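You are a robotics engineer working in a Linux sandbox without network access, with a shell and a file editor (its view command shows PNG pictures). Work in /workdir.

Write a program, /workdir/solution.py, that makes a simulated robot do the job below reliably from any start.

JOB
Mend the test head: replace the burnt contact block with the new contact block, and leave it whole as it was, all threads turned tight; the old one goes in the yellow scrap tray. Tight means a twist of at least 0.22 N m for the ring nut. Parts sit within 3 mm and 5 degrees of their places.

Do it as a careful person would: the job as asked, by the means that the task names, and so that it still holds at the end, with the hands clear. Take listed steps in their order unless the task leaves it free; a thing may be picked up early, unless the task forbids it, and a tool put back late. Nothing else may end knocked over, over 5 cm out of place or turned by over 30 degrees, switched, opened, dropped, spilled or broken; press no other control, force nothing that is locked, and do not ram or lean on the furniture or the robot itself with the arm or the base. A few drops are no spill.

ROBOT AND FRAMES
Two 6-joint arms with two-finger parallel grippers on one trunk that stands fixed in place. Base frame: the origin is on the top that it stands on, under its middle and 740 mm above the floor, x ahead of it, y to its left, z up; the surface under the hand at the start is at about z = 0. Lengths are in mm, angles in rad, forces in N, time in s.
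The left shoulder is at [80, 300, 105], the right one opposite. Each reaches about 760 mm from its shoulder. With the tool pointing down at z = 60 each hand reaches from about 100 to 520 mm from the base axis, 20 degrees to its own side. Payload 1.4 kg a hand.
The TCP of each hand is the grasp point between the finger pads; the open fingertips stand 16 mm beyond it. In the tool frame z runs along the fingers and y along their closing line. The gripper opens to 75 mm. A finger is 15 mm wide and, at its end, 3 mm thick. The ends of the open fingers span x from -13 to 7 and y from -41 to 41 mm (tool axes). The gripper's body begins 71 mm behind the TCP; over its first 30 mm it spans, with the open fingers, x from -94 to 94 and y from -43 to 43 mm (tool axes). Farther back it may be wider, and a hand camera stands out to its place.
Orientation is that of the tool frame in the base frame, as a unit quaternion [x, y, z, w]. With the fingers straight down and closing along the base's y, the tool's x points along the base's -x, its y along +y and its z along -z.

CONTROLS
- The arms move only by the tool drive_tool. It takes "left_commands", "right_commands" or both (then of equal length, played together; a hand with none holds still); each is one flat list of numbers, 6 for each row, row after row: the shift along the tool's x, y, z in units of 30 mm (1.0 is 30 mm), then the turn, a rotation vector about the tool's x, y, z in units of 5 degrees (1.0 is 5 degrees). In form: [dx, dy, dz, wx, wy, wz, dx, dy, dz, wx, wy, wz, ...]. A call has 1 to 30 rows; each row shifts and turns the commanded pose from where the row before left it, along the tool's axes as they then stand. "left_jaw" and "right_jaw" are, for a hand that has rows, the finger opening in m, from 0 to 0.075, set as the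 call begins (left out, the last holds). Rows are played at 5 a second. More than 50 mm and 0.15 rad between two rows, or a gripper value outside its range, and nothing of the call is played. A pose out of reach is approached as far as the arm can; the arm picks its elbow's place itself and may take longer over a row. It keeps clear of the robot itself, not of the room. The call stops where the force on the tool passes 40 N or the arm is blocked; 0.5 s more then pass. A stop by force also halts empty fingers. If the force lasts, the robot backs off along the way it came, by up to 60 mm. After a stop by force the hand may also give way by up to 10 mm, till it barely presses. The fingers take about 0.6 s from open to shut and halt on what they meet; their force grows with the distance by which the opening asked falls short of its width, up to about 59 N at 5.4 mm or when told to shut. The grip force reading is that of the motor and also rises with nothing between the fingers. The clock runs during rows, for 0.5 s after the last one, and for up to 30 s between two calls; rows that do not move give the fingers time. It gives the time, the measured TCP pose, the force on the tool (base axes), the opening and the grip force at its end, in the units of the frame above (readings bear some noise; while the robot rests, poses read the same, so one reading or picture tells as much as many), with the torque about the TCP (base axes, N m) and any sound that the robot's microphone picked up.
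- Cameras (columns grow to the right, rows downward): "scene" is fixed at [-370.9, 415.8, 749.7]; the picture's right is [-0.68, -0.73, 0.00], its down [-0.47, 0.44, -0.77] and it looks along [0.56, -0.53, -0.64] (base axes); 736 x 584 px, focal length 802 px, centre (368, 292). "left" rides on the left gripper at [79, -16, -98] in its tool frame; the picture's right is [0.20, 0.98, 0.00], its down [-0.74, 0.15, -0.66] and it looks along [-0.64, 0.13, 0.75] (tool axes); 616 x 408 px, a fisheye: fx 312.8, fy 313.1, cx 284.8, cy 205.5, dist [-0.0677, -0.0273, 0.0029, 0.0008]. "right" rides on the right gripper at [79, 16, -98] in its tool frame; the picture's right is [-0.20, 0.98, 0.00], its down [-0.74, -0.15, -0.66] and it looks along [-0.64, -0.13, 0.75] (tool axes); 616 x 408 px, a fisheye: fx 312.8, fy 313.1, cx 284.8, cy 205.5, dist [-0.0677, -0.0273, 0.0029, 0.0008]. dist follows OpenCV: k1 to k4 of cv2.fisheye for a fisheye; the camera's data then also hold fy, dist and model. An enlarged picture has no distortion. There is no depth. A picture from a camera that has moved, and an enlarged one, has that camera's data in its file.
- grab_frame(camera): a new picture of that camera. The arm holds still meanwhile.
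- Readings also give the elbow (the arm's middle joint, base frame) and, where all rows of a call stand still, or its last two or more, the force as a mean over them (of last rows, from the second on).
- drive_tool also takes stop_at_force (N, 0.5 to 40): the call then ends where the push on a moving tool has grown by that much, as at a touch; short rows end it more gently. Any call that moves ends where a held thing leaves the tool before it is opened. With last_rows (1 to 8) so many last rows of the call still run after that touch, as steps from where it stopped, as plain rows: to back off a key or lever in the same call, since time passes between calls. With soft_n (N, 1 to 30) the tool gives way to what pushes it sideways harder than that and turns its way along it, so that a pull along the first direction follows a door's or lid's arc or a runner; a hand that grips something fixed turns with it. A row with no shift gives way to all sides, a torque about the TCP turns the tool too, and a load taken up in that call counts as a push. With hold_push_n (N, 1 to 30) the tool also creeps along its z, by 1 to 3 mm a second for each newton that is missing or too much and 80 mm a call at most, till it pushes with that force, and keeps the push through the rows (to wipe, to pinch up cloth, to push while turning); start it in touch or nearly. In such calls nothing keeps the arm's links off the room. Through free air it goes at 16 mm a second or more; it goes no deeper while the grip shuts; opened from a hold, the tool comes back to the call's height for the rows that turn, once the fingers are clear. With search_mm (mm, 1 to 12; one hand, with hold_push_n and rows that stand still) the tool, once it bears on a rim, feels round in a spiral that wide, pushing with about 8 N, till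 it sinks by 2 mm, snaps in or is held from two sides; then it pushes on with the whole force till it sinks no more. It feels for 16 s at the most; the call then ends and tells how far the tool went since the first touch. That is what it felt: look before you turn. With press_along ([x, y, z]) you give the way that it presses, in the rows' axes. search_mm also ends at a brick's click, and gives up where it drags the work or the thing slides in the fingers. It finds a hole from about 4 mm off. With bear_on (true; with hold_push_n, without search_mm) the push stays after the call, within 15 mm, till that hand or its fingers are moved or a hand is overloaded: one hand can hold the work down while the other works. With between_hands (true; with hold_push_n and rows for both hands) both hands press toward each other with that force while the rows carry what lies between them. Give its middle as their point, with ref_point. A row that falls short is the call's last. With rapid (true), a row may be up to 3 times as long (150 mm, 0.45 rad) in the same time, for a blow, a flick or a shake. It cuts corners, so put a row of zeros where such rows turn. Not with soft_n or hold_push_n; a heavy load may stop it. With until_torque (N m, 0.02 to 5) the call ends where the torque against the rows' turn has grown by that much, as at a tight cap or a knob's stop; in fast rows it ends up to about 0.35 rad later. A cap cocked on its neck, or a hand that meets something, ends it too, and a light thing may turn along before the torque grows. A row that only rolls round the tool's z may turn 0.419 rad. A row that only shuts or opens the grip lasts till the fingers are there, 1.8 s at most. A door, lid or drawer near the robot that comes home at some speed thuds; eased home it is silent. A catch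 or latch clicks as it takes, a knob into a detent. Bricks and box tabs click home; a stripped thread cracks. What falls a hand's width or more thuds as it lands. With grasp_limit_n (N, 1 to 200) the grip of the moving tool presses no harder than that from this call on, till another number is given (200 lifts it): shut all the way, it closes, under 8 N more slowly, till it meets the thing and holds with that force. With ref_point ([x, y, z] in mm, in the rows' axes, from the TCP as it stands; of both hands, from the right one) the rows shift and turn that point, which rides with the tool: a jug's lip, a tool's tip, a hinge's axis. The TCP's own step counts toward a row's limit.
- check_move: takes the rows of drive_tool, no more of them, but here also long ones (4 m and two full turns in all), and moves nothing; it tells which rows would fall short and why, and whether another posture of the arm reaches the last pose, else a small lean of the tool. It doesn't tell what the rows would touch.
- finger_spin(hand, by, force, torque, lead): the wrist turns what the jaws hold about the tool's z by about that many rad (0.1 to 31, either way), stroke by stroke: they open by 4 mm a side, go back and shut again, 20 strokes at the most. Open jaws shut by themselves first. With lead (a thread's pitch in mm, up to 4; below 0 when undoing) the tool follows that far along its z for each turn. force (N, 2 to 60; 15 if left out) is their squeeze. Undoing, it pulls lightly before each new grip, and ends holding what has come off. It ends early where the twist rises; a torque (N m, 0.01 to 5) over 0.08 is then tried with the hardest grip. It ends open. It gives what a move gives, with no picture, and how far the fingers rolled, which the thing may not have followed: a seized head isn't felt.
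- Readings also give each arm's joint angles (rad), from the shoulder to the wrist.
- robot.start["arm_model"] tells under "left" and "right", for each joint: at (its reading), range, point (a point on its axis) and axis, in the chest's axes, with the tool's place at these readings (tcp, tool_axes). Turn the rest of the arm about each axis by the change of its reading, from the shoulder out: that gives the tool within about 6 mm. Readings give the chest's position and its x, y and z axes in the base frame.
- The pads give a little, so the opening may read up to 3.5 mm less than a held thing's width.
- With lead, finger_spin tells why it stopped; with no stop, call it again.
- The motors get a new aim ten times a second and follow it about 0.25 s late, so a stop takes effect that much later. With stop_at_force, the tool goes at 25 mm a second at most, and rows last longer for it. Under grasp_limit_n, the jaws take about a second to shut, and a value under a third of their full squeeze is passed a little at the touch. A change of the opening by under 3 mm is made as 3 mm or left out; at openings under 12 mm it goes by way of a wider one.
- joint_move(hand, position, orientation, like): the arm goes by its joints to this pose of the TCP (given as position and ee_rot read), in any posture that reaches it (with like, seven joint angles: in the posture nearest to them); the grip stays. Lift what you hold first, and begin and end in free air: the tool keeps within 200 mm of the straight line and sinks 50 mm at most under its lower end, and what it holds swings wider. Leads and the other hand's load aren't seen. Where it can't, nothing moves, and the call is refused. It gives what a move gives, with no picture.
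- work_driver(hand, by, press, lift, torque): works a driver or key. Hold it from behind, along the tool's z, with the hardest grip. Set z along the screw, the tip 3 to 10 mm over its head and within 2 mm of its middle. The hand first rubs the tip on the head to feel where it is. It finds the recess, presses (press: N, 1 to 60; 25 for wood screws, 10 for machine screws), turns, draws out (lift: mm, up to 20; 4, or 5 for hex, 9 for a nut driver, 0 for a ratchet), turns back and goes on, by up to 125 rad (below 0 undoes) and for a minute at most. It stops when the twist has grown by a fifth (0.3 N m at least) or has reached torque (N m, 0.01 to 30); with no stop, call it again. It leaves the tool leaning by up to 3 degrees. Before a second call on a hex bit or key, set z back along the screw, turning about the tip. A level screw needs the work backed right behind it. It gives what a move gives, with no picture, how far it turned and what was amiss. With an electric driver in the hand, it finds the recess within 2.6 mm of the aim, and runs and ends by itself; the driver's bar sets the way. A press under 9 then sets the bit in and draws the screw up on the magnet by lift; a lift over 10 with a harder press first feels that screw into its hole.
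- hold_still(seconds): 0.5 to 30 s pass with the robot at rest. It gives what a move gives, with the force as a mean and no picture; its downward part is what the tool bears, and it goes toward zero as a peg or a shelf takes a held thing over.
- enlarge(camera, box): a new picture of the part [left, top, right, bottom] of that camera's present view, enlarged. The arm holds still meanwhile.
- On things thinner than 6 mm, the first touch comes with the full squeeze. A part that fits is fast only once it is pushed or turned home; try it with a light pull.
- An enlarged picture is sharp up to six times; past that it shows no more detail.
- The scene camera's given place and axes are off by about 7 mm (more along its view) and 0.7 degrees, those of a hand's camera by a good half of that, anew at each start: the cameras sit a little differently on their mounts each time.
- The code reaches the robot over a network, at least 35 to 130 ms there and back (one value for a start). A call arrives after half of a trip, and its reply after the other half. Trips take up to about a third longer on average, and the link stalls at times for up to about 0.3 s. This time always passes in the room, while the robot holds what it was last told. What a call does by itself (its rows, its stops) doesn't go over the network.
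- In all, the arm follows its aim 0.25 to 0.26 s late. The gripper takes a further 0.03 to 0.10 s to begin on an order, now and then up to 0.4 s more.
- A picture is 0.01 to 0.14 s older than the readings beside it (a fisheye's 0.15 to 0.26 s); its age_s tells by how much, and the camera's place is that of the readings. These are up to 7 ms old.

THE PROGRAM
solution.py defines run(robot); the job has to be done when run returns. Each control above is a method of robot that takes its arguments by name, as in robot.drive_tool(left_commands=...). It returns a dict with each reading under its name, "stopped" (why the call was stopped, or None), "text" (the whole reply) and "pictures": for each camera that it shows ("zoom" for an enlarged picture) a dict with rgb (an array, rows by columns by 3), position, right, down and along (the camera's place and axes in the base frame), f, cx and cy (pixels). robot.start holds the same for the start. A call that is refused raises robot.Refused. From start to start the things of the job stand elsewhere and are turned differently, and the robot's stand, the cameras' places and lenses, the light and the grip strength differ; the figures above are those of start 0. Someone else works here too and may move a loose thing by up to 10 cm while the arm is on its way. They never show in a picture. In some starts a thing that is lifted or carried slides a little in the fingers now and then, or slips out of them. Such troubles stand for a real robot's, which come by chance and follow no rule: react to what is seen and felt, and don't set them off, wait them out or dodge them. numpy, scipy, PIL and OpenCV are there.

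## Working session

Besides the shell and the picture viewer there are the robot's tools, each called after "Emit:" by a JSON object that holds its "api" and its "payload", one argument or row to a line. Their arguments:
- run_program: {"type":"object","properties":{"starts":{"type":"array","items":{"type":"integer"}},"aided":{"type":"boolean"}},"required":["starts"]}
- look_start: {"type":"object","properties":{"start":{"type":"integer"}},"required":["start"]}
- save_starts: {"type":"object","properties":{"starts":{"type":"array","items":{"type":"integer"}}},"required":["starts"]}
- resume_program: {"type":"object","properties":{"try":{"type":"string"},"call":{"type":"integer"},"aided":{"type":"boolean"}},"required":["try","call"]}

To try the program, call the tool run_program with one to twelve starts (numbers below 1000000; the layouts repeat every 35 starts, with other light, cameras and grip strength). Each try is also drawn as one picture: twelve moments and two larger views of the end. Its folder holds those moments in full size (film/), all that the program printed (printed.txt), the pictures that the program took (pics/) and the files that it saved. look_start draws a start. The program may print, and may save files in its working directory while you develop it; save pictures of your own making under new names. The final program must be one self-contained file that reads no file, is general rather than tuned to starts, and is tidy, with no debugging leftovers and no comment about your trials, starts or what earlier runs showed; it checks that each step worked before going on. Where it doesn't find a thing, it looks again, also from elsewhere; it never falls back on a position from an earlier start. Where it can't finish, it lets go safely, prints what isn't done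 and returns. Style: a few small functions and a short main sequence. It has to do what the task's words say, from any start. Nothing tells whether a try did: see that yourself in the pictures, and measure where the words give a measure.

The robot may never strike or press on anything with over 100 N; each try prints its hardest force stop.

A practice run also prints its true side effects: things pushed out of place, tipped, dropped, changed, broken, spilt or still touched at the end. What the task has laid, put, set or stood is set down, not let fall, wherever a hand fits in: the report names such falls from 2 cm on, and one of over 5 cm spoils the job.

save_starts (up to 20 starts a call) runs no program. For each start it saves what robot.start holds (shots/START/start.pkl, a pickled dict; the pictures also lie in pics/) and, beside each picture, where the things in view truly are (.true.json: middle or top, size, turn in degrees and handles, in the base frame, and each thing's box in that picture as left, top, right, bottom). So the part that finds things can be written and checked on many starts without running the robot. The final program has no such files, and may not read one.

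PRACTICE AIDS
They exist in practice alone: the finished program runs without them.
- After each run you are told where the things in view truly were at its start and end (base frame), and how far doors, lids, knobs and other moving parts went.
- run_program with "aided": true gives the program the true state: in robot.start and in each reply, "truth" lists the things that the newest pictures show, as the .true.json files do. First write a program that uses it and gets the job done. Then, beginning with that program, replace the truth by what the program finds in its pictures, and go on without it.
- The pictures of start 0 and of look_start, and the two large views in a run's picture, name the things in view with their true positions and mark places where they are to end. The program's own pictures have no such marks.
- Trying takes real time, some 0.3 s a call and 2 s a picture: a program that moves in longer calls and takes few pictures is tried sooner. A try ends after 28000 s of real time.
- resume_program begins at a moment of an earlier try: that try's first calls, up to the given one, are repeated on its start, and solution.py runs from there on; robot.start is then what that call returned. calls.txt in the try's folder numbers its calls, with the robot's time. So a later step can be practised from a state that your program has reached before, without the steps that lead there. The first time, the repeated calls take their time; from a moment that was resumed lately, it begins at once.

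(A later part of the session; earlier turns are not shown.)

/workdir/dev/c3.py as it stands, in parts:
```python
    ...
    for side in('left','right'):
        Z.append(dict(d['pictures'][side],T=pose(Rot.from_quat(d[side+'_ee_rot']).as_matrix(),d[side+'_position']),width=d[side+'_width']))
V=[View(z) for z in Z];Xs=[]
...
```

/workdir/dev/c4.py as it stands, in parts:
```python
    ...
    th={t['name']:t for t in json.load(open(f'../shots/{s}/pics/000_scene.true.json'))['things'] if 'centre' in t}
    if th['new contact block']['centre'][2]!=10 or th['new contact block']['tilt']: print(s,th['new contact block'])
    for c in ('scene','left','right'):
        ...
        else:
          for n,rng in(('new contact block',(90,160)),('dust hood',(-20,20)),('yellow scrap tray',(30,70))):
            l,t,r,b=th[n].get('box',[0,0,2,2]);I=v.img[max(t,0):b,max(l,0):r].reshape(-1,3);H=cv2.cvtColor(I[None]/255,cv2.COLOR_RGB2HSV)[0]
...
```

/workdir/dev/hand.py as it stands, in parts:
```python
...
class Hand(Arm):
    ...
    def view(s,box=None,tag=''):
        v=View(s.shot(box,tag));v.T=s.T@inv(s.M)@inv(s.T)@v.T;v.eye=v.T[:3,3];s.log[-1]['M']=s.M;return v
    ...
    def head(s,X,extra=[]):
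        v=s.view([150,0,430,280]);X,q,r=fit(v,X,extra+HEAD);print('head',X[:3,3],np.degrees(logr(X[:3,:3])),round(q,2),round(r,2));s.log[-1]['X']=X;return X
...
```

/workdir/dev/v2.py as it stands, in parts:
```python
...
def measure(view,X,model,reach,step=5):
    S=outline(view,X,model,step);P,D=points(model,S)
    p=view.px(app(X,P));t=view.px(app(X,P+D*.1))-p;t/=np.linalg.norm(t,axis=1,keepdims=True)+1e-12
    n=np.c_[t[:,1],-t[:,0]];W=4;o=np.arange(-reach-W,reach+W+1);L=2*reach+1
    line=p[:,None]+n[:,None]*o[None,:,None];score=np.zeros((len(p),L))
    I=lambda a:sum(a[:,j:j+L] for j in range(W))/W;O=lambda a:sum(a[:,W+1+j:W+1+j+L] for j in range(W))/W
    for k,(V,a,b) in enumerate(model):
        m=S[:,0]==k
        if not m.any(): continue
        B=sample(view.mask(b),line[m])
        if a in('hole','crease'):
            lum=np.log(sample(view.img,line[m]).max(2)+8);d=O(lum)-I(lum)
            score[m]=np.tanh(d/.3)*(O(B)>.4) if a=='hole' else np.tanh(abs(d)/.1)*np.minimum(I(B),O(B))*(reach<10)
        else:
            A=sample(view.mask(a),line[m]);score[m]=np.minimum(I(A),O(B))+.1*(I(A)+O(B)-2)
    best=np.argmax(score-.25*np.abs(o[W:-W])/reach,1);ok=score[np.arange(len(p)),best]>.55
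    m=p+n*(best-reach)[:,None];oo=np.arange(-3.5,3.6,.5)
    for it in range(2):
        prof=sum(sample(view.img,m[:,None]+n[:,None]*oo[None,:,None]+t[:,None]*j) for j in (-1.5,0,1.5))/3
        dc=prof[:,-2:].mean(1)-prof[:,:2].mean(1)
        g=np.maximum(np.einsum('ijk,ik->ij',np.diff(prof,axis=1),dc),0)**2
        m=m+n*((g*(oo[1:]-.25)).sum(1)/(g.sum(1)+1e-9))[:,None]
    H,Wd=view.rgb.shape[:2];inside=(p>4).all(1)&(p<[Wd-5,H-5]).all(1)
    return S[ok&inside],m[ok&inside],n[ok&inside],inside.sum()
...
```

```bash
mkdir -p /workdir/dev/src; cd /workdir/dev/src; cat > a_head.py <<'E'
"""Mend the test head: take off hood, ring nut and guide plate, swap the contact block, put all back.

Lengths are in mm, angles in rad, poses are 4 x 4 matrices (or stacks of them) in the base frame.
Things are found by fitting their outlines in the pictures. The hand's camera sees the work and the
fingers together, so every fine move is made relative to what that picture shows.
"""
from dataclasses import dataclass

import cv2
import numpy as np
from numpy.linalg import inv, norm
from scipy.spatial.transform import Rotation


class Trouble(Exception):
    """A step went wrong and may be tried again."""


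class Unfinished(Exception):
    """A step keeps going wrong."""


# ---------------------------------------------------------------- poses

def shift(x=0.0, y=0.0, z=0.0):
    offset = np.stack(np.broadcast_arrays(x, y, z), -1)
    pose = np.tile(np.eye(4), offset.shape[:-1] + (1, 1))
    pose[..., :3, 3] = offset
    return pose


def turn(x=0.0, y=0.0, z=0.0):
    vector = np.stack(np.broadcast_arrays(x, y, z), -1).astype(float)
    pose = np.tile(np.eye(4), vector.shape[:-1] + (1, 1))
    matrices = Rotation.from_rotvec(vector.reshape(-1, 3)).as_matrix()
    pose[..., :3, :3] = matrices.reshape(vector.shape[:-1] + (3, 3))
    return pose


def apply(pose, points):
    """The points (n x 3) of the pose's own frame in the frame that the pose stands in."""
    return np.asarray(points, float) @ np.swapaxes(pose[..., :3, :3], -1, -2) + pose[..., None, :3, 3]


def step_between(start, end):
    """Shift and rotation vector from start to end, in the axes of start."""
    step = inv(start) @ end
    return np.r_[step[:3, 3], Rotation.from_matrix(step[:3, :3]).as_rotvec()]


def stepped(pose, step):
    return pose @ shift(*step[:3]) @ turn(*step[3:])


def yaw_of(pose):
    return np.arctan2(pose[..., 1, 0] - pose[..., 0, 1], pose[..., 0, 0] + pose[..., 1, 1])


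def tilt_of(pose):
    return np.arccos(np.clip(pose[..., 2, 2], -1, 1))


def wrap(angle):
    return (angle + np.pi) % (2 * np.pi) - np.pi


def circle(count):
    return np.arange(count) * 2 * np.pi / count


DOWN = turn(y=np.pi)


# ---------------------------------------------------------------- the things of the job

def disc(radius, z, x=0.0, y=0.0):
    angles = circle(48)
    return np.c_[x + radius * np.cos(angles), y + radius * np.sin(angles), np.full(48, z)]


def box(xs, ys, zs, fillet=0.0):
    corners = np.array([(x, y, z) for x in xs for y in ys for z in zs], float)
    if not fillet:
        return corners
    arc = np.linspace(0, np.pi / 2, 6)
    octant = np.array([(np.cos(u) * np.cos(v), np.sin(u) * np.cos(v), np.sin(v)) for u in arc for v in arc])
    outward = np.sign(corners - corners.mean(0))
    return (corners[:, None] + outward[:, None] * (octant - 1) * fillet).reshape(-1, 3)


def fingers(width):
    """The outlines of both fingers in the tool frame."""
    edges = []
    for side in (1, -1):
        tip, middle, root = ([(back, side * (width / 2 + inset), z), (front, side * (width / 2 + inset), z),
                              (front, side * (width / 2 + thickness), z)]
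                             for z, back, front, inset, thickness in
                             ((16, -6.2, 6, 0, 2.75), (-10.1, -26.2, 6.4, 0, 7), (-30, -47.2, 6.1, 2.2, 15.5)))
        edges += [(np.array(tip + middle), 'dark', '!dark'), (np.array(middle + root), 'dark', '!dark')]
    return edges


def hand_points(width):
    """Points on the underside of fingers, gripper and camera in the tool frame."""
    levels = ((16, (-7, 7), width / 2 + 3), (-10, (-27, 7), width / 2 + 7), (-30, (-48, -20, 7), width / 2 + 16),
              (-55, (-94, -60, -25, 7), width / 2 + 28), (-71, (-94, -47, 0, 47, 94), 43))
    return np.array([(x, side * y, z) for z, xs, y in levels for x in xs for side in (-1, 0, 1)])


def moved(edges, pose):
    return [(apply(pose, corners), inside, outside) for corners, inside, outside in edges]


@dataclass(eq=False)
class Thing:
    """A thing's own frame lies under its middle, with the head's axes when it sits in its place."""
    name: str
    colour: str
    edges: list                 # convex bodies or flat marks: (corners, colour inside, colour outside)
    footprint: tuple            # half length, half width and the radius that is added around them
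    height: float
    yaws: int = 1               # in so many turns its outline is tried; 1 for what looks alike all round
    seat: float = 0.0           # the height of its foot on the head
    grip: float = 0.0           # the TCP's height over its foot when it is held
    width: float = 0.0          # the diameter that is gripped; 0 for the blocks, taken across either side
    pose: np.ndarray = None

    @property
    def body(self):
        return np.concatenate([corners for corners, _, _ in self.edges])


def dowel_holes(z, colour):
    return [(disc(3.45, z, 4, -11), 'hole', colour), (disc(2.45, z, 4, 11), 'hole', colour)]


def contact_block(name, colour):
    edges = [(box((-12, 12), (-17, 17), (0, 12)), colour, '!' + colour),
             (box((-12, 12), (-17, 17), (12,)), 'crease', colour), *dowel_holes(12, colour)]
    return Thing(name, colour, edges, (12, 17, 0), 21, yaws=12, seat=44, grip=19)


def guide_plate():
    edges = [(np.r_[disc(24, 0), disc(24, 9)], 'amber', '!amber'), (disc(24, 9), 'crease', 'amber'),
             (box((-10.25, -6.75), (-13.5, 13.5), (9,)), 'hole', 'amber'), *dowel_holes(9, 'amber')]
    return Thing('guide plate', 'amber', edges, (0, 0, 24), 11, yaws=24, seat=56, grip=18, width=48)


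def ring_nut():
    edges = [(disc(21.1, 31), '!blue', 'blue'), (np.r_[disc(28.8, 0), disc(29, 29.8), disc(28, 31)], 'blue', '!blue')]
    return Thing('ring nut', 'blue', edges, (0, 0, 29), 31, seat=38.2, grip=30, width=58)


def dust_hood():
    edges = [(np.r_[disc(10.5, 56), disc(10.5, 64), disc(10, 64.5)], None, None),
             (np.r_[disc(33.6, 0), disc(34, 41), disc(33, 42)], 'red', '!red')]
    return Thing('dust hood', 'red', edges, (0, 0, 34), 65, seat=34, grip=62, width=21)


def test_head():
    edges = [(box((-50, -44), (-14, 14), (34.2,)), 'orange', 'pale'),
             (box((-55, 55), (-60, 60), (3, 34), 4.2), 'pale', 'table'),
             (box((-45, 45), (-78, 78), (0, 3)), 'pale', 'table')]
    return Thing('test head', 'pale', edges, (62, 60, 0), 34)


def scrap_tray():
    edges = [(box((-60, 60), (-47.5, 47.5), (0, 22), 3), 'yellow', '!yellow')]
    return Thing('scrap tray', 'yellow', edges, (60, 48, 0), 22, yaws=12)


DOWEL_TIPS = 65                 # over the table
THREAD_PITCH = 1.5
LEAFLET_FOOT, LEAFLET_SLOPE, LEAFLET_HEIGHT, LEAFLET_HALF_WIDTH = -96.5, 1.715, 265, 210
E
cat > b_vision.py <<'E'


# ---------------------------------------------------------------- pictures

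TABLE_RGB = np.array([78, 120, 118], np.float32)
COLOURS = {                     # ranges of hue (degrees), saturation and value once the table looks like TABLE_RGB
    'table': (160, 198, .22, .6, .12, 1), 'pale': (0, 360, 0, .24, .27, 1), 'dark': (0, 360, 0, .3, 0, .29),
    'red': (-15, 12, .4, 1, .1, 1), 'orange': (10, 32, .5, 1, .4, 1), 'brown': (8, 40, .3, .68, .1, .55),
    'amber': (28, 48, .55, 1, .18, 1), 'yellow': (44, 62, .5, 1, .18, 1), 'green': (105, 152, .45, 1, .1, 1),
    'blue': (200, 245, .3, 1, .1, 1)}


def hsv(image):
    return cv2.split(cv2.cvtColor(image.astype(np.float32) / 255, cv2.COLOR_RGB2HSV))


def colour_gains(picture):
    """The factors that undo a camera's brightness and colour cast, judged by the table."""
    image = cv2.GaussianBlur(picture['rgb'].astype(np.float32), (0, 0), 1)
    hue, saturation, value = hsv(image)
    table = (hue > 145) & (hue < 205) & (saturation > .2) & (value > .15)
    return TABLE_RGB / np.median(image[table], 0) if table.sum() > 2000 else np.ones(3, np.float32)


class View:
    """A picture with its camera. `screens` lists convex bodies that stand before what is looked for."""

    def __init__(self, picture, gains, correction=np.eye(4)):
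        self.image = cv2.GaussianBlur(picture['rgb'].astype(np.float32), (0, 0), .8) * gains
        self.hsv = hsv(self.image)
        self.focal = np.array([picture['f'], picture.get('fy', picture['f'])])
        self.centre = np.array([picture['cx'], picture['cy']]) - .5
        self.fisheye = picture.get('dist')
        axes = np.array([picture['right'], picture['down'], picture['along']], float).T
        self.pose = correction @ shift(*picture['position']) @ turn(*Rotation.from_matrix(axes).as_rotvec())
        self.eye = self.pose[:3, 3]
        self.screens, self.masks = [], {}

    def flatten(self, points):
        local = (points - self.eye) @ self.pose[:3, :3]
        return local[..., :2] / np.maximum(local[..., 2:], 1e-3)

    def bend(self, angle):
        return angle * (1 + sum(k * angle ** (2 * i + 2) for i, k in enumerate(self.fisheye)))

    def pixels(self, points):
        flat = self.flatten(points)
        if self.fisheye is not None:
            radius = norm(flat, axis=-1, keepdims=True) + 1e-9
            flat = flat / radius * np.where(radius < 3.5, self.bend(np.arctan(radius)), 9)
        return flat * self.focal + self.centre

    def point_at(self, pixel, z):
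        """Where the pixel's ray is at the height z."""
        flat = (pixel - self.centre) / self.focal
        if self.fisheye is not None:
            radius, angles = norm(flat) + 1e-9, np.linspace(0, 1.3, 400)
            flat = flat / radius * np.tan(np.interp(radius, self.bend(angles), angles))
        ray = self.pose[:3, :3] @ np.r_[flat, 1]
        return self.eye + ray * (z - self.eye[2]) / min(ray[2], -1e-3)

    def mask(self, colour):
        if colour[0] == '!':
            return 1 - self.mask(colour[1:])
        if colour not in self.masks:
            (hue, saturation, value), (h0, h1, s0, s1, v0, v1) = self.hsv, COLOURS[colour]
            self.masks[colour] = (((hue - h0) % 360 <= h1 - h0) & (saturation >= s0) & (saturation <= s1)
                                  & (value >= v0) & (value <= v1 + (v1 == 1))).astype(np.float32)
        return self.masks[colour]

    def shows(self, colour, points):
        """For each of the points (m x n x 3): 1 where the picture has that colour, else 0."""
        return sample(self.mask(colour), self.pixels(points))

    def hull(self, points):
        """The silhouette of a convex body: its corners' numbers and their places in an undistorted picture."""
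        flat = self.flatten(points) * self.focal[0]
        order = cv2.convexHull(flat.astype(np.float32), returnPoints=False).ravel()
        return order, flat[order]


def sample(image, pixels):
    return cv2.remap(image, np.clip(pixels, -9, 9999).astype(np.float32), None, cv2.INTER_LINEAR)


def outline(view, pose, edges):
    """Points along the outlines that are not hidden, with the direction and the outline's number of each."""
    screens = [view.hull(body)[1] for body in view.screens]
    bodies, found = [], []
    for number, (corners, inside, _) in enumerate(edges):
        order, hull = view.hull(apply(pose, corners))
        ends = np.r_[0, np.cumsum(norm(np.roll(hull, -1, 0) - hull, axis=1))]
        along = (np.arange(count := int(np.clip(ends[-1] / 5, 10, 250))) + .5) / count * ends[-1]
        side = np.clip(np.searchsorted(ends, along) - 1, 0, len(order) - 1)
        share = ((along - ends[side]) / (np.diff(ends)[side] + 1e-9))[:, None]
        first, last = corners[order[side]], corners[np.roll(order, -1)[side]]
        flat = hull[side] + share * (np.roll(hull, -1, 0) - hull)[side]
        visible = np.full(count, inside is not None)
        for screen in screens + ([] if inside in ('hole', 'crease') else bodies):
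            rim = np.roll(screen, -1, 0) - screen
            offset = flat[:, None] - screen
            depth = (offset[..., 1] * rim[:, 0] - offset[..., 0] * rim[:, 1]) / (norm(rim, axis=1) + 1e-9)
            visible &= depth.min(1) < -3
        if inside not in ('hole', 'crease'):
            bodies.append(hull)
        direction = (last - first) / (norm(last - first, axis=1, keepdims=True) + 1e-9)
        found.append(np.c_[first + share * (last - first), direction, np.full(count, number)][visible])
    found = np.concatenate(found)
    pixels = view.pixels(apply(pose, found[:, :3]))
    found = found[((pixels > 4) & (pixels < np.array(view.image.shape[1::-1]) - 5)).all(1)]
    return found[:, :3], found[:, 3:6], found[:, 6].astype(int)


def edge_scores(view, lines, inside, outside):
    """How much each place on these lines of pixels looks like that edge; four pixels at each end drop out."""
    def sides(values):
        count = values.shape[1] - 8
        return [sum(values[:, i:i + count] for i in range(first, first + 4)) / 4 for first in (0, 5)]

    before, after = sides(sample(view.mask(outside), lines))
    if inside in ('hole', 'crease'):
        dim, bright = sides(np.log(sample(view.image, lines).max(2) + 8))
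        if inside == 'hole':
            return np.tanh((bright - dim) / .3) * (after > .4)
        return np.tanh(abs(bright - dim) / .1) * np.minimum(before, after) * (lines.shape[1] < 28)
    before = sides(sample(view.mask(inside), lines))[0]
    return np.minimum(before, after) + .1 * (before + after - 2)


def find_edges(view, pixels, along, numbers, edges, reach):
    """Look across the outline for its edge within reach: the places, their normals and whether one was found."""
    normals = np.c_[along[:, 1], -along[:, 0]]
    offsets = np.arange(-reach - 4, reach + 5)
    lines = pixels[:, None] + normals[:, None] * offsets[:, None]
    scores = np.zeros((len(pixels), 2 * reach + 1))
    for number in np.unique(numbers):
        scores[numbers == number] = edge_scores(view, lines[numbers == number], *edges[number][1:])
    best = np.argmax(scores - .25 * abs(offsets[4:-4]) / reach, 1)
    places = pixels + normals * (best - reach)[:, None]
    fine = np.arange(-3.5, 3.6, .5)
    for _ in range(2):
        line = places[:, None] + normals[:, None] * fine[:, None]
        profile = sum(sample(view.image, line + along[:, None] * side) for side in (-1.5, 0, 1.5))
        contrast = profile[:, -2:].mean(1) - profile[:, :2].mean(1)
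        slope = np.maximum(np.einsum('ijk,ik->ij', np.diff(profile, axis=1), contrast), 0) ** 2
        places = places + normals * ((slope * (fine[1:] - .25)).sum(1) / (slope.sum(1) + 1e-9))[:, None]
    return places, normals, scores[np.arange(len(pixels)), best] > .55


def fit(view, start, edges, spread, reaches=(30, 20, 12, 6, 4, 3)):
    """The pose near start that lays the outlines on the picture, and how well they match, from 0 to 1.

    spread tells how far the pose may be from start: three shifts and three turns in its own axes.
    """
    pose, stiffness = start, np.array(spread, float) ** -2
    nudges = np.array([stepped(np.eye(4), 1e-4 * axis) for axis in np.eye(6)])
    for reach in reaches:
        points, directions, numbers = outline(view, pose, edges)
        if len(points) < 10:
            return pose, 0.0
        pixels = view.pixels(apply(pose, points))
        along = view.pixels(apply(pose, points + .1 * directions)) - pixels
        along /= norm(along, axis=1, keepdims=True) + 1e-12
        places, normals, found = find_edges(view, pixels, along, numbers, edges, reach)
        for tolerance in np.maximum(reach * np.array([.7, .35, .18]), .6):
            misses = ((view.pixels(apply(pose, points)) - places) * normals).sum(-1)
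            slopes = (((view.pixels(apply(pose @ nudges, points)) - places) * normals).sum(-1) - misses) / 1e-4
            weighted = slopes * found / (1 + (misses / tolerance) ** 2) ** 2 / max(reach / 3, 1) ** 2
            pull = weighted @ misses + stiffness * step_between(start, pose)
            pose = stepped(pose, -np.linalg.solve(weighted @ slopes.T + np.diag(stiffness), pull))
    matches = found & (abs(misses) < 1.2)
    counted = [n for n in np.unique(numbers) if edges[n][1] != 'crease']
    weights = [np.sqrt(np.sum(numbers == n)) for n in counted]
    return pose, np.average([matches[numbers == n].mean() for n in counted], weights=weights) if counted else 0.0


def blobs(view, thing, foot):
    """Where the thing would stand, with its foot at that height, for each patch of its colour and size."""
    mask = cv2.morphologyEx(view.mask(thing.colour).round().astype(np.uint8), cv2.MORPH_CLOSE, np.ones((3, 3)))
    _, _, stats, centres = cv2.connectedComponentsWithStats(mask)
    middle = thing.body[:, 2].mean()
    places = []
    for area, centre in zip(stats[1:, cv2.CC_STAT_AREA], centres[1:]):
        if area >= 40:
            place = view.point_at(centre, foot + middle) - (0, 0, middle)
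            silhouette = cv2.convexHull(view.pixels(place + thing.body).astype(np.float32))
            if .2 < area / (cv2.contourArea(silhouette) + 1) < 1.8:
                places.append(place)
    return places


def leaflet_score(views, poses):
    """For each pose of the leaflet: how well the pictures show paper on it and bare table along its foot."""
    across = np.linspace(-1, 1, 15) * (LEAFLET_HALF_WIDTH - 12)
    paper = [(LEAFLET_FOOT + z / LEAFLET_SLOPE, y, z) for z in (8, 25, 70, 150, 240) for y in across]
    beside = [(LEAFLET_FOOT + z / LEAFLET_SLOPE, side * (LEAFLET_HALF_WIDTH + 15), z)
              for z in (10, 30, 50, 70, 90) for side in (-1, 1)]
    table = beside + [(LEAFLET_FOOT - gap, y, 0) for gap in (8, 25) for y in across]
    paper, table = apply(poses, paper), apply(poses, table)
    return sum((view.shows('pale', paper) * .3 - view.shows('table', paper)).sum(1)
               + (view.shows('table', table) * .6).sum(1) for view in views)


def find_leaflet(views):
    """A search over the table in front of the robot, from coarse to fine."""
    best = np.array([450.0, 0, 0])
    for span, counts in (((160, 450, .5), (17, 31, 11)), ((30, 45, .1), (13, 13, 11))):
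        grid = np.meshgrid(*[np.linspace(-s, s, n) for s, n in zip(span, counts)])
        x, y, yaw = (best + np.stack(grid, -1).reshape(-1, 3)).T
        number = np.argmax(leaflet_score(views, shift(x, y) @ turn(z=yaw)))
        best = np.array([x[number], y[number], yaw[number]])
    return shift(*best[:2]) @ turn(z=best[2])
E
cat > ../build.sh <<'E'
#!/bin/bash
cat /workdir/dev/src/[a-z]_*.py > /workdir/dev/sol.py
E
chmod +x ../build.sh; ../build.sh; cd ..; cat > t1.py <<'E'
from sol import *
import pickle,json,time
np.set_printoptions(precision=1,suppress=True,linewidth=170)
for s in range(35):
    d=pickle.load(open(f'../shots/{s}/start.pkl','rb'));th={}
    for c in ['scene','left','right']:
        for t in json.load(open(f'../shots/{s}/pics/000_{c}.true.json'))['things']:
            if 'centre' in t: th.setdefault(t['name'].split()[0],t)
    V=[View(p,colour_gains(p)) for p in (d['pictures'][c] for c in ('scene','left','right'))]
    t0=time.time();L=find_leaflet(V);t=th['leaflet'];T=shift(*t['centre'][:2])@turn(z=np.radians(t['yaw']+90));e=step_between(T,L)
    o=f'{s} leaf {e[:2]} {np.degrees(e[5]):.0f} {time.time()-t0:.1f}s'
    for n,thing,foot in (('dust',dust_hood(),34),('new',contact_block('n','green'),0),('yellow',scrap_tray(),0)):
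        B=[b for b in blobs(V[0],thing,foot) if b[0]<430 and (apply(inv(L),[b])[0,0]<-96 or abs(apply(inv(L),[b])[0,1])>210)]
        o+=f' | {n} '+' '.join(str((b[:2]-th[n]['centre'][:2]).round().astype(int)) for b in B)
    print(o)
E
python3 t1.py
```

```text
0 leaf [ 16.5 -28. ] 1 0.5s | dust [-9  5] | new [ 3 -6] | yellow [ 17 -21]
1 leaf [ 8.7 -2.2] -2 0.4s | dust [-15  25] | new [-3 10] | yellow [11  9]
2 leaf [-1.2 -5.4] -0 0.4s | dust [ -2 -18] | new [ 8 -4] | yellow 
3 leaf [  0.8 -14.5] 1 0.4s | dust [ -7 -20] | new [-1 -9] | yellow [0 3]
4 leaf [-5.  -0.7] 0 0.4s | dust [-24 -34] | new [-11 -14] | yellow [-9 -5]
5 leaf [ 3.8 -2.6] 0 0.4s | dust [ -4 -15] | new [ 6 -7] | yellow [ 9 -4]
6 leaf [10.4 15.2] 5 0.4s | dust [107 -29] [-22 -22] | new [-2 -4] | yellow [10 10]
7 leaf [-5.2  8.4] -2 0.3s | dust [-22 -16] | new [-13  -7] | yellow [-4  8]
8 leaf [18.  37.4] -1 0.3s | dust [ 4 14] | new [14  0] | yellow [  3 -46]
9 leaf [-10.5   6.3] 2 0.3s | dust [-27 -12] | new [-11   9] | yellow [-6  9]
10 leaf [ 5.9 16.6] 0 0.3s | dust [ 194 -186] [-26 -13] | new [-7  6] | yellow [1 6]
11 leaf [ 3.5 21.6] -4 0.4s | dust [169 -76] [-22  38] | new [-9 12] | yellow [  -90 -1494] [ 0 12]
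12 leaf [20.3 -5.3] -1 0.5s | dust [ 20 -18] | new  | yellow [ 7 14]
13 leaf [ 5.9 16.7] 0 0.4s | dust [-13 -14] | new [-2  8] | yellow [8 6]
14 leaf [9.  1.8] 0 0.5s | dust [ -4 -10] | new [2 3] | yellow [-17  39]
15 leaf [-0.1  0.5] 1 0.4s | dust [ 176 -130] [-21 -28] | new [  0 -14] | yellow [8 2]
16 leaf [-10.1   2.5] 2 0.4s | dust [ 172 -120] [-26  32] | new [-16  11] | yellow [-14   9]
17 leaf [5.5 7.8] 1 0.4s | dust [-17 -20] | new [ 1 -2] | yellow [  0 -12]
18 leaf [ 17.5 -13.9] 1 0.5s | dust [-4 14] | new [12  3] | yellow [30  4]
19 leaf [2.7 9.1] 1 0.5s | dust [-14 -20] | new [-6 -3] | yellow [-12  32]
20 leaf [10.9 -1.3] 2 0.4s | dust [ -2 -10] | new [6 2] | yellow [ 5 17]
21 leaf [-0.7  3.6] -0 0.5s | dust [-9 17] | new [1 4] | yellow [-19 -18]
22 leaf [ 1.3 16. ] -1 0.5s | dust [-15  37] | new [-5 27] | yellow [-1 24]
23 leaf [15.9 34.7] -1 0.4s | dust [-8 -2] | new [ 3 24] | yellow [10 20]
24 leaf [-2.9  7.3] -1 0.4s | dust [ -6 -35] [ 241 -244] | new [ -2 -11] | yellow [-2 -1]
25 leaf [-12.1  -8.6] -2 0.5s | dust [-19 -17] | new [-17  -6] | yellow [-9 -1]
26 leaf [9.2 1.5] -0 0.5s | dust [-13  27] | new [ 8 14] | yellow [27 23]
27 leaf [ 8.5 -1.1] -3 0.4s | dust [ 191 -205] [-13  11] | new [-5 -1] | yellow [-4  1]
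28 leaf [ 7.9 -1.5] -0 0.4s | dust [ -5 -26] | new [ 8 -8] | yellow [ 23 -33]
29 leaf [-5.8 -6.7] 1 0.4s | dust [-19   5] | new [-18 -12] | yellow [ -212 -1081] [ 13 -10]
30 leaf [18.2  0.2] 1 0.5s | dust [  0 -17] | new [21 -1] | yellow [ 42 -19]
31 leaf [ 3.8 12. ] -0 0.5s | dust [-9 -4] | new [-6 10] | yellow [-15  31]
32 leaf [0.2 1.5] 2 0.5s | dust [-18 -17] | new [-8 -4] | yellow [-12  35]
33 leaf [-1.4 -1.1] 3 0.4s | dust [-10 -11] | new [-7 11] | yellow [-11  11]
34 leaf [-9.1  4.8] 2 0.4s | dust [143 -89] [-42 -29] | new [-22  -4] | yellow [-21   0]
```

```bash
cd /workdir/dev/src; python3 - <<'E'
s=open('b_vision.py').read()
a=s.index('def blobs(');b=s.index('def leaflet_score')
s=s[:a]+'''def blobs(view, thing):
    """The middle pixel of each patch that has the thing's colour and roughly its size."""
    mask = cv2.morphologyEx(view.mask(thing.colour).round().astype(np.uint8), cv2.MORPH_CLOSE, np.ones((3, 3)))
    _, _, stats, centres = cv2.connectedComponentsWithStats(mask)
    found = []
    for area, centre in zip(stats[1:, cv2.CC_STAT_AREA], centres[1:]):
        if area >= 40:
            silhouette = cv2.convexHull(view.pixels(view.point_at(centre, 20) + thing.body).astype(np.float32))
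            if .12 < area / (cv2.contourArea(silhouette) + 1) < 3.5:
                found.append(centre)
    return found


def is_printed(view, pixel, leaflet):
    """Whether the pixel lies on the leaflet, which shows the parts in their colours."""
    ends = apply(inv(leaflet), [view.eye, view.point_at(pixel, 0)])
    near, far = ends[:, 0] - LEAFLET_FOOT - ends[:, 2] / LEAFLET_SLOPE
    crossing = ends[0] + (ends[1] - ends[0]) * near / (near - far)
    return near < 0 < far and abs(crossing[1]) < LEAFLET_HALF_WIDTH + 15


'''+s[b:]
open('b_vision.py','w').write(s)
E
cat > c_arm.py <<'E'


# ---------------------------------------------------------------- an arm

ROW_UNITS = np.r_[[30.0] * 3, [np.radians(5)] * 3]
FINGER_BOX, WORK_BOX = [165, 110, 405, 350], [150, 10, 430, 290]
OPEN = 75


def subdivided(path, stride, swing):
    """The path with poses put in, so that no step is longer than stride or turns by more than swing."""
    poses = [path[0]]
    for start, end in zip(path, path[1:]):
        step = step_between(start, end)
        count = int(max(norm(step[:3]) / stride, norm(step[3:]) / swing)) + 1
        poses += [stepped(start, step * (i + 1) / count) for i in range(count)]
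    return poses


class Arm:
    """One arm with its camera. Its poses are the readings, set level by what the camera has seen."""

    def __init__(self, robot, side):
        self.robot, self.side = robot, side
        self.outward = 1 if side == 'left' else -1
        self.base = np.array([60.0, 300.0 * self.outward, 0.0])
        self.gains = colour_gains(robot.start['pictures'][side])
        self.lean = np.zeros(2)             # by how much the readings are out of level, along and across the arm
        self.table = 0.0                    # the height at which this arm finds the table
        self.mount = np.eye(4)              # where the camera finds the fingers, against where they should be
        self.held, self.grip = None, None   # the thing in the hand and its pose in the tool frame
        self.resting = False
        self.read(robot.start)

    def read(self, reply):
        self.reading = (shift(*reply[self.side + '_position'])
                        @ turn(*Rotation.from_quat(reply[self.side + '_ee_rot']).as_rotvec()))
        self.width = reply[self.side + '_width']
        self.moment = np.array(reply[self.side + '_moment'])
        return reply

    @property
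    def pose(self):
        return self.leaned(self.reading, -1)

    def azimuth(self, poses):
        return np.arctan2(poses[..., 1, 3] - self.base[1], poses[..., 0, 3] - self.base[0])

    def leaned(self, poses, sign=1):
        """The readings that belong to these poses, or with sign -1 the other way round."""
        heading = turn(z=self.azimuth(poses))
        result = heading @ turn(*sign * self.lean) @ inv(heading) @ poses
        result[..., :3, 3] = poses[..., :3, 3]
        return result

    def level_on(self, seen):
        """Take the pose of something that is known to stand level as level, and return it anew."""
        relative = inv(self.pose) @ seen
        up = (turn(z=-self.azimuth(self.reading)) @ seen)[:3, 2]
        self.lean = self.lean + (-up[1], up[0])
        return self.pose @ relative

    def at(self, azimuth, radius, z, yaw=0.0, tilt_x=0.0, tilt_y=0.0):
        """The hand's pose in cylinder coordinates round the arm's base; yaw 0 has the camera on the inside."""
        return shift(*self.base) @ turn(z=azimuth) @ shift(radius, 0, z) @ turn(tilt_x, tilt_y) @ turn(z=yaw) @ DOWN

    def coordinates(self, pose):
        azimuth = self.azimuth(pose)
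        local = turn(z=-azimuth) @ shift(*-self.base) @ pose @ DOWN
        tilt = np.array([-local[1, 2], local[0, 2]]) / np.sinc(tilt_of(local) / np.pi)
        return np.r_[azimuth, local[0, 3], local[2, 3], yaw_of(local), tilt]

    def slack(self, poses):
        """How far the joints stay from their limits at these poses; below zero, a pose is out of reach."""
        upper, fore, crank = 264, 252.24, .2402
        wrist = shift(*-self.base) @ self.leaned(poses) @ shift(-44, 0, -166.25)
        wrist = turn(z=-np.arctan2(wrist[..., 1, 3], wrist[..., 0, 3])) @ wrist
        lean = np.arctan2(wrist[..., 0, 2], -wrist[..., 2, 2])
        out, up = wrist[..., 0, 3] - 20 - 74 * np.sin(lean), wrist[..., 2, 3] - 105 + 74 * np.cos(lean)
        span = np.hypot(out, up)
        elbow = np.arccos(np.clip((upper ** 2 + fore ** 2 - span ** 2) / (2 * upper * fore), -1, 1))
        forearm = np.arctan2(up, out) - np.arcsin(np.clip(upper * np.sin(elbow) / span, -1, 1))
        return np.minimum.reduce([crank - .035 + lean - forearm, elbow - crank - .09, (2.7 - elbow) / 3,
                                  (2.059 - abs(yaw_of(wrist @ DOWN))) / 2])

    def rows(self, path):
        readings = self.leaned(np.array(path))
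        return np.array([step_between(a, b) for a, b in zip(readings, readings[1:])]) / ROW_UNITS

    def can_follow(self, path):
        """Ask the robot whether it would get along the path."""
        picks = np.unique(np.linspace(0, len(path) - 1, 29).round().astype(int))
        rows = self.rows([self.pose, *np.array(path)[picks]])
        try:
            reply = self.robot.check_move(**{self.side + '_commands': rows.ravel().tolist()})
        except self.robot.Refused:
            return False
        return 'fall short' not in reply['text']

    def drive(self, rows, **options):
        """Play the rows and tell whether they were stopped."""
        self.resting = False
        for first in range(0, len(rows), 30):
            commands = {self.side + '_commands': np.ravel(rows[first:first + 30]).tolist()}
            stopped = self.read(self.robot.drive_tool(**commands, **options))['stopped']
            self.check_load()
            if stopped:
                return True
        return False

    def check_load(self):
        if self.held and abs(self.width - self.held_width) > 6:
            lost, self.held = self.held, None
            lost.pose = self.pose @ self.grip
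            lost.pose[2, 3] = self.table
            raise Trouble(f'the {lost.name} has left the fingers')

    def follow(self, path, stride=35, swing=.14, **options):
        return self.drive(self.rows(subdivided([self.pose, *path], stride, swing)), **options)

    def settle(self, pose, within=.7, tries=4):
        """The soft joints stop short of an aim, so what is left is commanded again."""
        for _ in range(tries):
            error = step_between(self.pose, pose)
            if norm(error[:3]) < within and norm(error[3:]) < within / 100:
                break
            self.follow([pose], stride=12)

    def lower(self, depth, force):
        """Go straight down, at most by depth; tell whether something was met."""
        return self.follow([shift(z=-depth) @ self.pose], stop_at_force=force)

    def lift(self, height):
        self.follow([shift(z=height) @ self.pose], stride=8)

    def jaws(self, width, **options):
        self.drive(np.zeros((2, 6)), **{self.side + '_jaw': min(width, OPEN) / 1000}, **options)

    def release(self):
        thing, self.held = self.held, None
        thing.pose = self.pose @ self.grip
        self.jaws(self.width + 16)

    def view_of(self, picture):
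        view = View(picture, self.gains, self.pose @ inv(self.mount) @ inv(self.reading))
        view.screens = [corners for corners, _, _ in moved(fingers(self.width + 1), self.pose)]
        return view

    def look(self, zoom=None):
        self.read(self.robot.hold_still(seconds=.5))
        reply = self.robot.enlarge(camera=self.side, box=zoom) if zoom else self.robot.grab_frame(camera=self.side)
        return self.view_of(reply['pictures']['zoom' if zoom else self.side])

    def calibrate(self):
        """Find out how the camera sits on the hand, from the open fingers in its picture."""
        view = self.look(FINGER_BOX)
        view.screens = []
        seen, match = fit(view, self.pose, fingers(self.width), (4, 4, 4, .004, .004, .004),
                          (50, 40, 30, 20, 12, 6, 4, 3))
        if match > .5:
            self.mount = self.mount @ inv(self.pose) @ seen
        return match > .5

    def find_grip(self, view):
        """Measure where the held thing sits in the hand, for it may slide there."""
        thing, twist = self.held, .1 if self.held.yaws > 1 else 1e-4
        seen, match = fit(view, self.pose, moved(thing.edges, self.grip), (4, 1, 4, .02, .08, twist))
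        if match > .4:
            self.grip = inv(self.pose) @ seen @ self.grip
        view.screens += [corners for corners, _, _ in moved(thing.edges, self.pose @ self.grip)]
        return match > .4
E
cat > d_cell.py <<'E'


# ---------------------------------------------------------------- the workplace

LOWEST_TRAVEL = 45              # whatever is carried stays this high, clear of all that lies flat on the table
HEAD_CLEAR = 76                 # a part's foot is clear of all that is on the head at this height
MAST_RADIUS = 52


class Cell:
    """Both arms and what is known of the table."""

    def __init__(self, robot):
        self.robot = robot
        self.arms = [Arm(robot, 'left'), Arm(robot, 'right')]
        self.scene_gains = colour_gains(robot.start['pictures']['scene'])
        self.head, self.tray = test_head(), scrap_tray()
        self.hood, self.nut, self.plate = dust_hood(), ring_nut(), guide_plate()
        self.old_block = contact_block('burnt contact block', 'brown')
        self.new_block = contact_block('new contact block', 'green')
        self.stack = [self.old_block, self.plate, self.nut, self.hood]      # what is on the head, from below
        self.things = [self.head, self.tray, self.new_block, *self.stack]
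        self.leaflet = None
        self.cells = np.stack(np.meshgrid(np.arange(-60, 501, 10), np.arange(-660, 661, 10), [0.0]), -1)[:, :, 0]
        self.bare = np.zeros(self.cells.shape[:2], np.float32)              # 1 where bare table has been seen

    def put_head(self, pose):
        self.head.pose = pose
        for part in self.stack:
            part.pose = pose @ shift(z=part.seat)

    def note_table(self, view):
        near = norm(self.cells - view.eye, axis=-1) < 3 * view.eye[2]
        self.bare = np.maximum(self.bare, near * view.shows('table', self.cells).round())

    def scene_view(self):
        return View(self.robot.grab_frame(camera='scene')['pictures']['scene'], self.scene_gains)

    def nearest_arm(self, thing):
        return min(self.arms, key=lambda arm: norm(thing.pose[:2, 3] - arm.base[:2]) + 40 * arm.resting)

    def ground(self, points, margin, headroom=0.0, without=()):
        """The height of what stands under the points (-inf for the table), everything widened by margin."""
        def distance(pose, length, width):
            local = (points[..., :2] - pose[:2, 3]) @ turn(z=yaw_of(pose))[:2, :2]
            return local[..., 0], norm(np.maximum(abs(local) - (length, width), 0), axis=-1)

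        depth, gap = distance(self.leaflet, -LEAFLET_FOOT, LEAFLET_HALF_WIDTH)
        board = np.clip((depth - LEAFLET_FOOT + margin + 10) * LEAFLET_SLOPE, 0, LEAFLET_HEIGHT)
        height = np.where(gap < margin + 10, board, -np.inf)
        height[norm(points[..., :2], axis=-1) < MAST_RADIUS + margin] = 110
        in_hand = [arm.held for arm in self.arms]
        solids = [(thing.pose, thing.footprint, thing.height + headroom * (1 + (thing not in self.stack)))
                  for thing in self.things if thing.pose is not None and thing not in (*without, *in_hand)]
        if self.head.pose is not None and not set(without) & {self.head, 'dowels'}:
            solids.append((self.head.pose, (0, 0, 20), DOWEL_TIPS + headroom))
        for pose, (length, width, radius), top in solids:
            over = distance(pose, length, width)[1] < radius + margin
            height = np.where(over, np.maximum(height, pose[2, 3] + top), height)
        return height

    def route(self, arm, start, goal, load, bulge=0.0):
        """A way round the arm's base from start to goal, no higher than needed to clear everything."""
        first, last = arm.coordinates(start), arm.coordinates(goal)
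        length = max(norm(goal[:2, 3] - start[:2, 3]) + abs(bulge), 200 * abs(last[3] - first[3]))
        shares = np.linspace(0, 1, int(length / 27) + 2)
        way = first + shares[:, None] * (last - first)
        way[:, 1] += bulge * np.sin(np.pi * shares)
        points = apply(arm.at(*way.T), load)
        floor = np.maximum(self.ground(points, 18, headroom=9), arm.table + LOWEST_TRAVEL)
        needed = way[:, 2] + np.maximum((floor - points[..., 2]).max(1), 0)
        apart = abs(np.subtract.outer(np.arange(len(way)), np.arange(len(way))))
        way[:, 2] = (needed - 18 * np.maximum(apart - 1, 0)).max(1)
        poses = arm.at(*way.T)
        return [poses[0], *poses, poses[-1], goal]

    def find_route(self, arm, stops, loads):
        """A way through the stops that the arm can follow, or None."""
        path = [arm.pose]
        for stop, load in zip(stops, loads):
            routes = (self.route(arm, path[-1], stop, load, bulge) for bulge in (0, -50, 50, -100, 100, -160))
            for route in routes:
                if arm.slack(np.array(route[2:])).min() > 0 and arm.can_follow(path + route):
                    path += route
                    break
            else:
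                return None
        return path[1:]

    def travel(self, arm, goals, costs):
        """Go to the cheapest of the goals that can be reached, and return its number."""
        self.make_room_for(arm)
        for number in cheapest(costs, 25):
            path = self.find_route(arm, [goals[number]], [load_of(arm)])
            if path:
                if arm.follow(path):
                    raise Trouble('the arm was stopped on its way')
                return number
        raise Trouble('no way was found')

    def rest(self, arm):
        if not arm.resting:
            azimuth, radius = (values.ravel() for values in np.meshgrid([.6, .9, .3, 1.2], [235, 200, 270]))
            goals = arm.at(azimuth * arm.outward, radius, 135)
            path = next(filter(None, (self.find_route(arm, [goal], [load_of(arm)]) for goal in goals)), None)
            if not path or arm.follow(path):
                raise Trouble(f'the {arm.side} arm did not get out of the way')
            arm.resting = True

    def make_room_for(self, arm):
        self.rest(self.arms[arm is self.arms[0]])

    def costs(self, arm, poses, width, rise=0.0, without=()):
        """How awkward these hand poses are, from which the hand also has to rise; inf for the impossible."""
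        slack = np.minimum(arm.slack(poses), arm.slack(shift(z=rise) @ poses))
        costs = np.where(slack > .02, .12 / np.maximum(slack, .02), np.inf)
        poses = poses[slack > .02]
        points = apply(poses, hand_points(width))
        touching, close = ((self.ground(points, margin, without=without) > points[..., 2] - 2).any(-1)
                           for margin in (3, 14))
        to_base = norm(points[..., :2] - arm.base[:2], axis=-1).min(-1)
        to_mast = norm(points[..., :2], axis=-1).min(-1)
        costs[slack > .02] += (np.where(touching, np.inf, 2.0 * close)
                               + np.maximum(125 - to_base, 0) / 20 + np.maximum(120 - to_mast, 0) / 25)
        return costs


def cheapest(costs, count):
    return [number for number in np.argsort(costs)[:count] if np.isfinite(costs[number])]


def load_of(arm, thing=None, grip=None):
    """The points of the hand and of what it holds, in the tool frame."""
    thing, grip = (thing, grip) if thing else (arm.held, arm.grip)
    if not thing:
        return hand_points(OPEN)
    length, width, radius = thing.footprint
    rim = np.r_[disc(radius, 0)[::6], box((-length, length), (-width, width), (0,))]
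    return np.r_[hand_points(thing.width or 34), apply(grip, rim)]
E
cat > e_find.py <<'E'


# ---------------------------------------------------------------- finding things

def sightings(cell, view, thing, table=0.0):
    """Rough places of the thing by its colour, the nearest to where it was last first."""
    places = []
    for pixel in blobs(view, thing):
        if not is_printed(view, pixel, cell.leaflet):
            for foot in (table + thing.seat * (thing in cell.stack), table + cell.head.height):
                place = view.point_at(pixel, foot + .35 * thing.height) - (0, 0, .35 * thing.height)
                on_head = cell.head.pose is not None and norm(place[:2] - cell.head.pose[:2, 3]) < 75
                within_reach = min(norm(place - arm.base) for arm in cell.arms) < 520 and place[0] > -80
                if within_reach and (on_head or foot == table or thing in cell.stack):
                    places.append(place)
    last = (200, 0, 0) if thing.pose is None else thing.pose[:3, 3]
    return sorted(places, key=lambda place: norm(place - last))


def spot(cell, arm, thing):
    """Look for a loose thing with the hand's camera and note its pose; tell whether it was seen."""
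    view = arm.look()
    cell.note_table(view)
    view.screens += [apply(other.pose, other.body) for other in (cell.hood, cell.nut)
                     if other is not thing and other.pose is not None and other is not arm.held
                     and norm(other.pose[:2, 3] - view.eye[:2]) < norm(thing.pose[:2, 3] - view.eye[:2])]
    if arm.held:
        arm.find_grip(view)
    spread = (15, 15, 10, .12, .12, .3 if thing.yaws > 1 else 1e-4)
    for place in sightings(cell, view, thing, arm.table)[:3]:
        starts = shift(*place) @ turn(z=yaw_of(thing.pose) + circle(thing.yaws))
        tries = [fit(view, start, thing.edges, np.multiply(spread, (1, 1, .5, .2, .2, 1)), (20, 10, 6, 4))
                 for start in starts]
        best = sorted(tries, key=lambda result: -result[1])[:3]
        pose, match = max((fit(view, start, thing.edges, spread, (8, 6, 4, 3, 3)) for start, _ in best),
                          key=lambda result: result[1])
        if match > .5:
            thing.pose = pose
            return True
    return False


def look_at(cell, arm, place, height=95):
    """Take the hand to where its camera has a good view of that place."""
    yaw, back, up = (values.ravel() for values in np.meshgrid(circle(18), (0, 35, 70), (0, -25, 25)))
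    azimuth = arm.azimuth(shift(*place))
    goals = shift(*place[:2], arm.table + height + up) @ turn(z=azimuth + yaw) @ DOWN @ shift(back)
    effort = abs(wrap(yaw)) + back / 25 + abs(up) / 15
    cell.travel(arm, goals, cell.costs(arm, goals, OPEN) + effort)


def search_places(cell, thing):
    """Where to look for a thing: where it was, where the scene camera sees its colour, then all over the table."""
    if thing.pose is not None:
        yield thing.pose[:3, 3].copy()
    for arm in cell.arms:
        if not arm.held:
            cell.rest(arm)
    yield from sightings(cell, cell.scene_view(), thing)[:3]
    last = next((known.pose[:3, 3].copy() for known in (thing, cell.head) if known.pose is not None), np.zeros(3))
    sweep = [arm.at(azimuth * arm.outward, radius, 0)[:3, 3] for arm in cell.arms
             for azimuth, radius in ((-1.6, 230), (-1, 330), (-.7, 200), (-.2, 280), (.5, 230), (1.2, 200), (1.8, 200))]
    yield from sorted(sweep, key=lambda place: norm(place - last))


def seek(cell, thing, glance=spot, height=95):
    """Find the thing with the camera of the nearer hand, and return that arm."""
    for place in search_places(cell, thing):
        thing.pose = shift(*place) @ turn(z=0 if thing.pose is None else yaw_of(thing.pose))
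        arm = cell.nearest_arm(thing)
        try:
            look_at(cell, arm, place, height)
        except Trouble:
            continue
        if glance(cell, arm, thing):
            return arm
    raise Unfinished(f'the {thing.name} was not found')


def measure_head(cell, arm, view, rough=False):
    """Fit the head in the picture and note its pose; tell how well it matched."""
    covers = [np.r_[disc(26, 30), disc(26, DOWEL_TIPS)]] + [part.body + (0, 0, part.seat) for part in cell.stack]
    screens, pose = view.screens, cell.head.pose
    spread = (20, 20, 15, .08, .08, .08) if rough else (4, 4, 4, .01, .01, .03)
    for reaches in ((45, 35, 25), (20, 12, 6, 4, 3)) if rough else ((20, 12, 6, 4, 3),):
        view.screens = screens + [apply(pose, 1.08 * cover) for cover in covers]
        pose, match = fit(view, pose, cell.head.edges, spread, reaches)
    view.screens = screens
    if match > .45:
        cell.put_head(arm.level_on(pose) if rough else pose)
        arm.table = cell.head.pose[2, 3]
    return match > .45


def spot_hood_on_head(cell, arm, hood):
    view = arm.look()
    cell.note_table(view)
    for place in sightings(cell, view, hood, arm.table)[:3]:
        cell.put_head(shift(*place) @ shift(z=-hood.seat))
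        if measure_head(cell, arm, view, rough=True):
            return True
    return False


def survey(cell):
    """Get the hands away from the leaflet, set up their cameras, and find the things of the job."""
    pictures = cell.robot.start['pictures']
    views = [View(pictures['scene'], cell.scene_gains)] + [arm.view_of(pictures[arm.side]) for arm in cell.arms]
    cell.leaflet = find_leaflet(views)
    for place in sightings(cell, views[0], cell.hood)[:1]:
        cell.put_head(shift(*place) @ shift(z=-cell.hood.seat))
    for arm in cell.arms:
        arm.follow([shift(-50) @ arm.pose], **{arm.side + '_jaw': OPEN / 1000})
    for arm in cell.arms:
        cell.rest(arm)
        if not arm.calibrate():
            raise Unfinished(f'the {arm.side} camera does not show the fingers')
        views.append(arm.look())
    views.append(cell.scene_view())
    cell.leaflet = find_leaflet(views)
    for view in views:
        cell.note_table(view)
        for thing in (cell.tray, cell.new_block):
            for place in sightings(cell, view, thing)[:thing.pose is None]:
                thing.pose = shift(*place)
    seek(cell, cell.hood, spot_hood_on_head, height=140)
E
cd ..; ./build.sh; python3 -c "import sol"
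```

```text
(no output)
```

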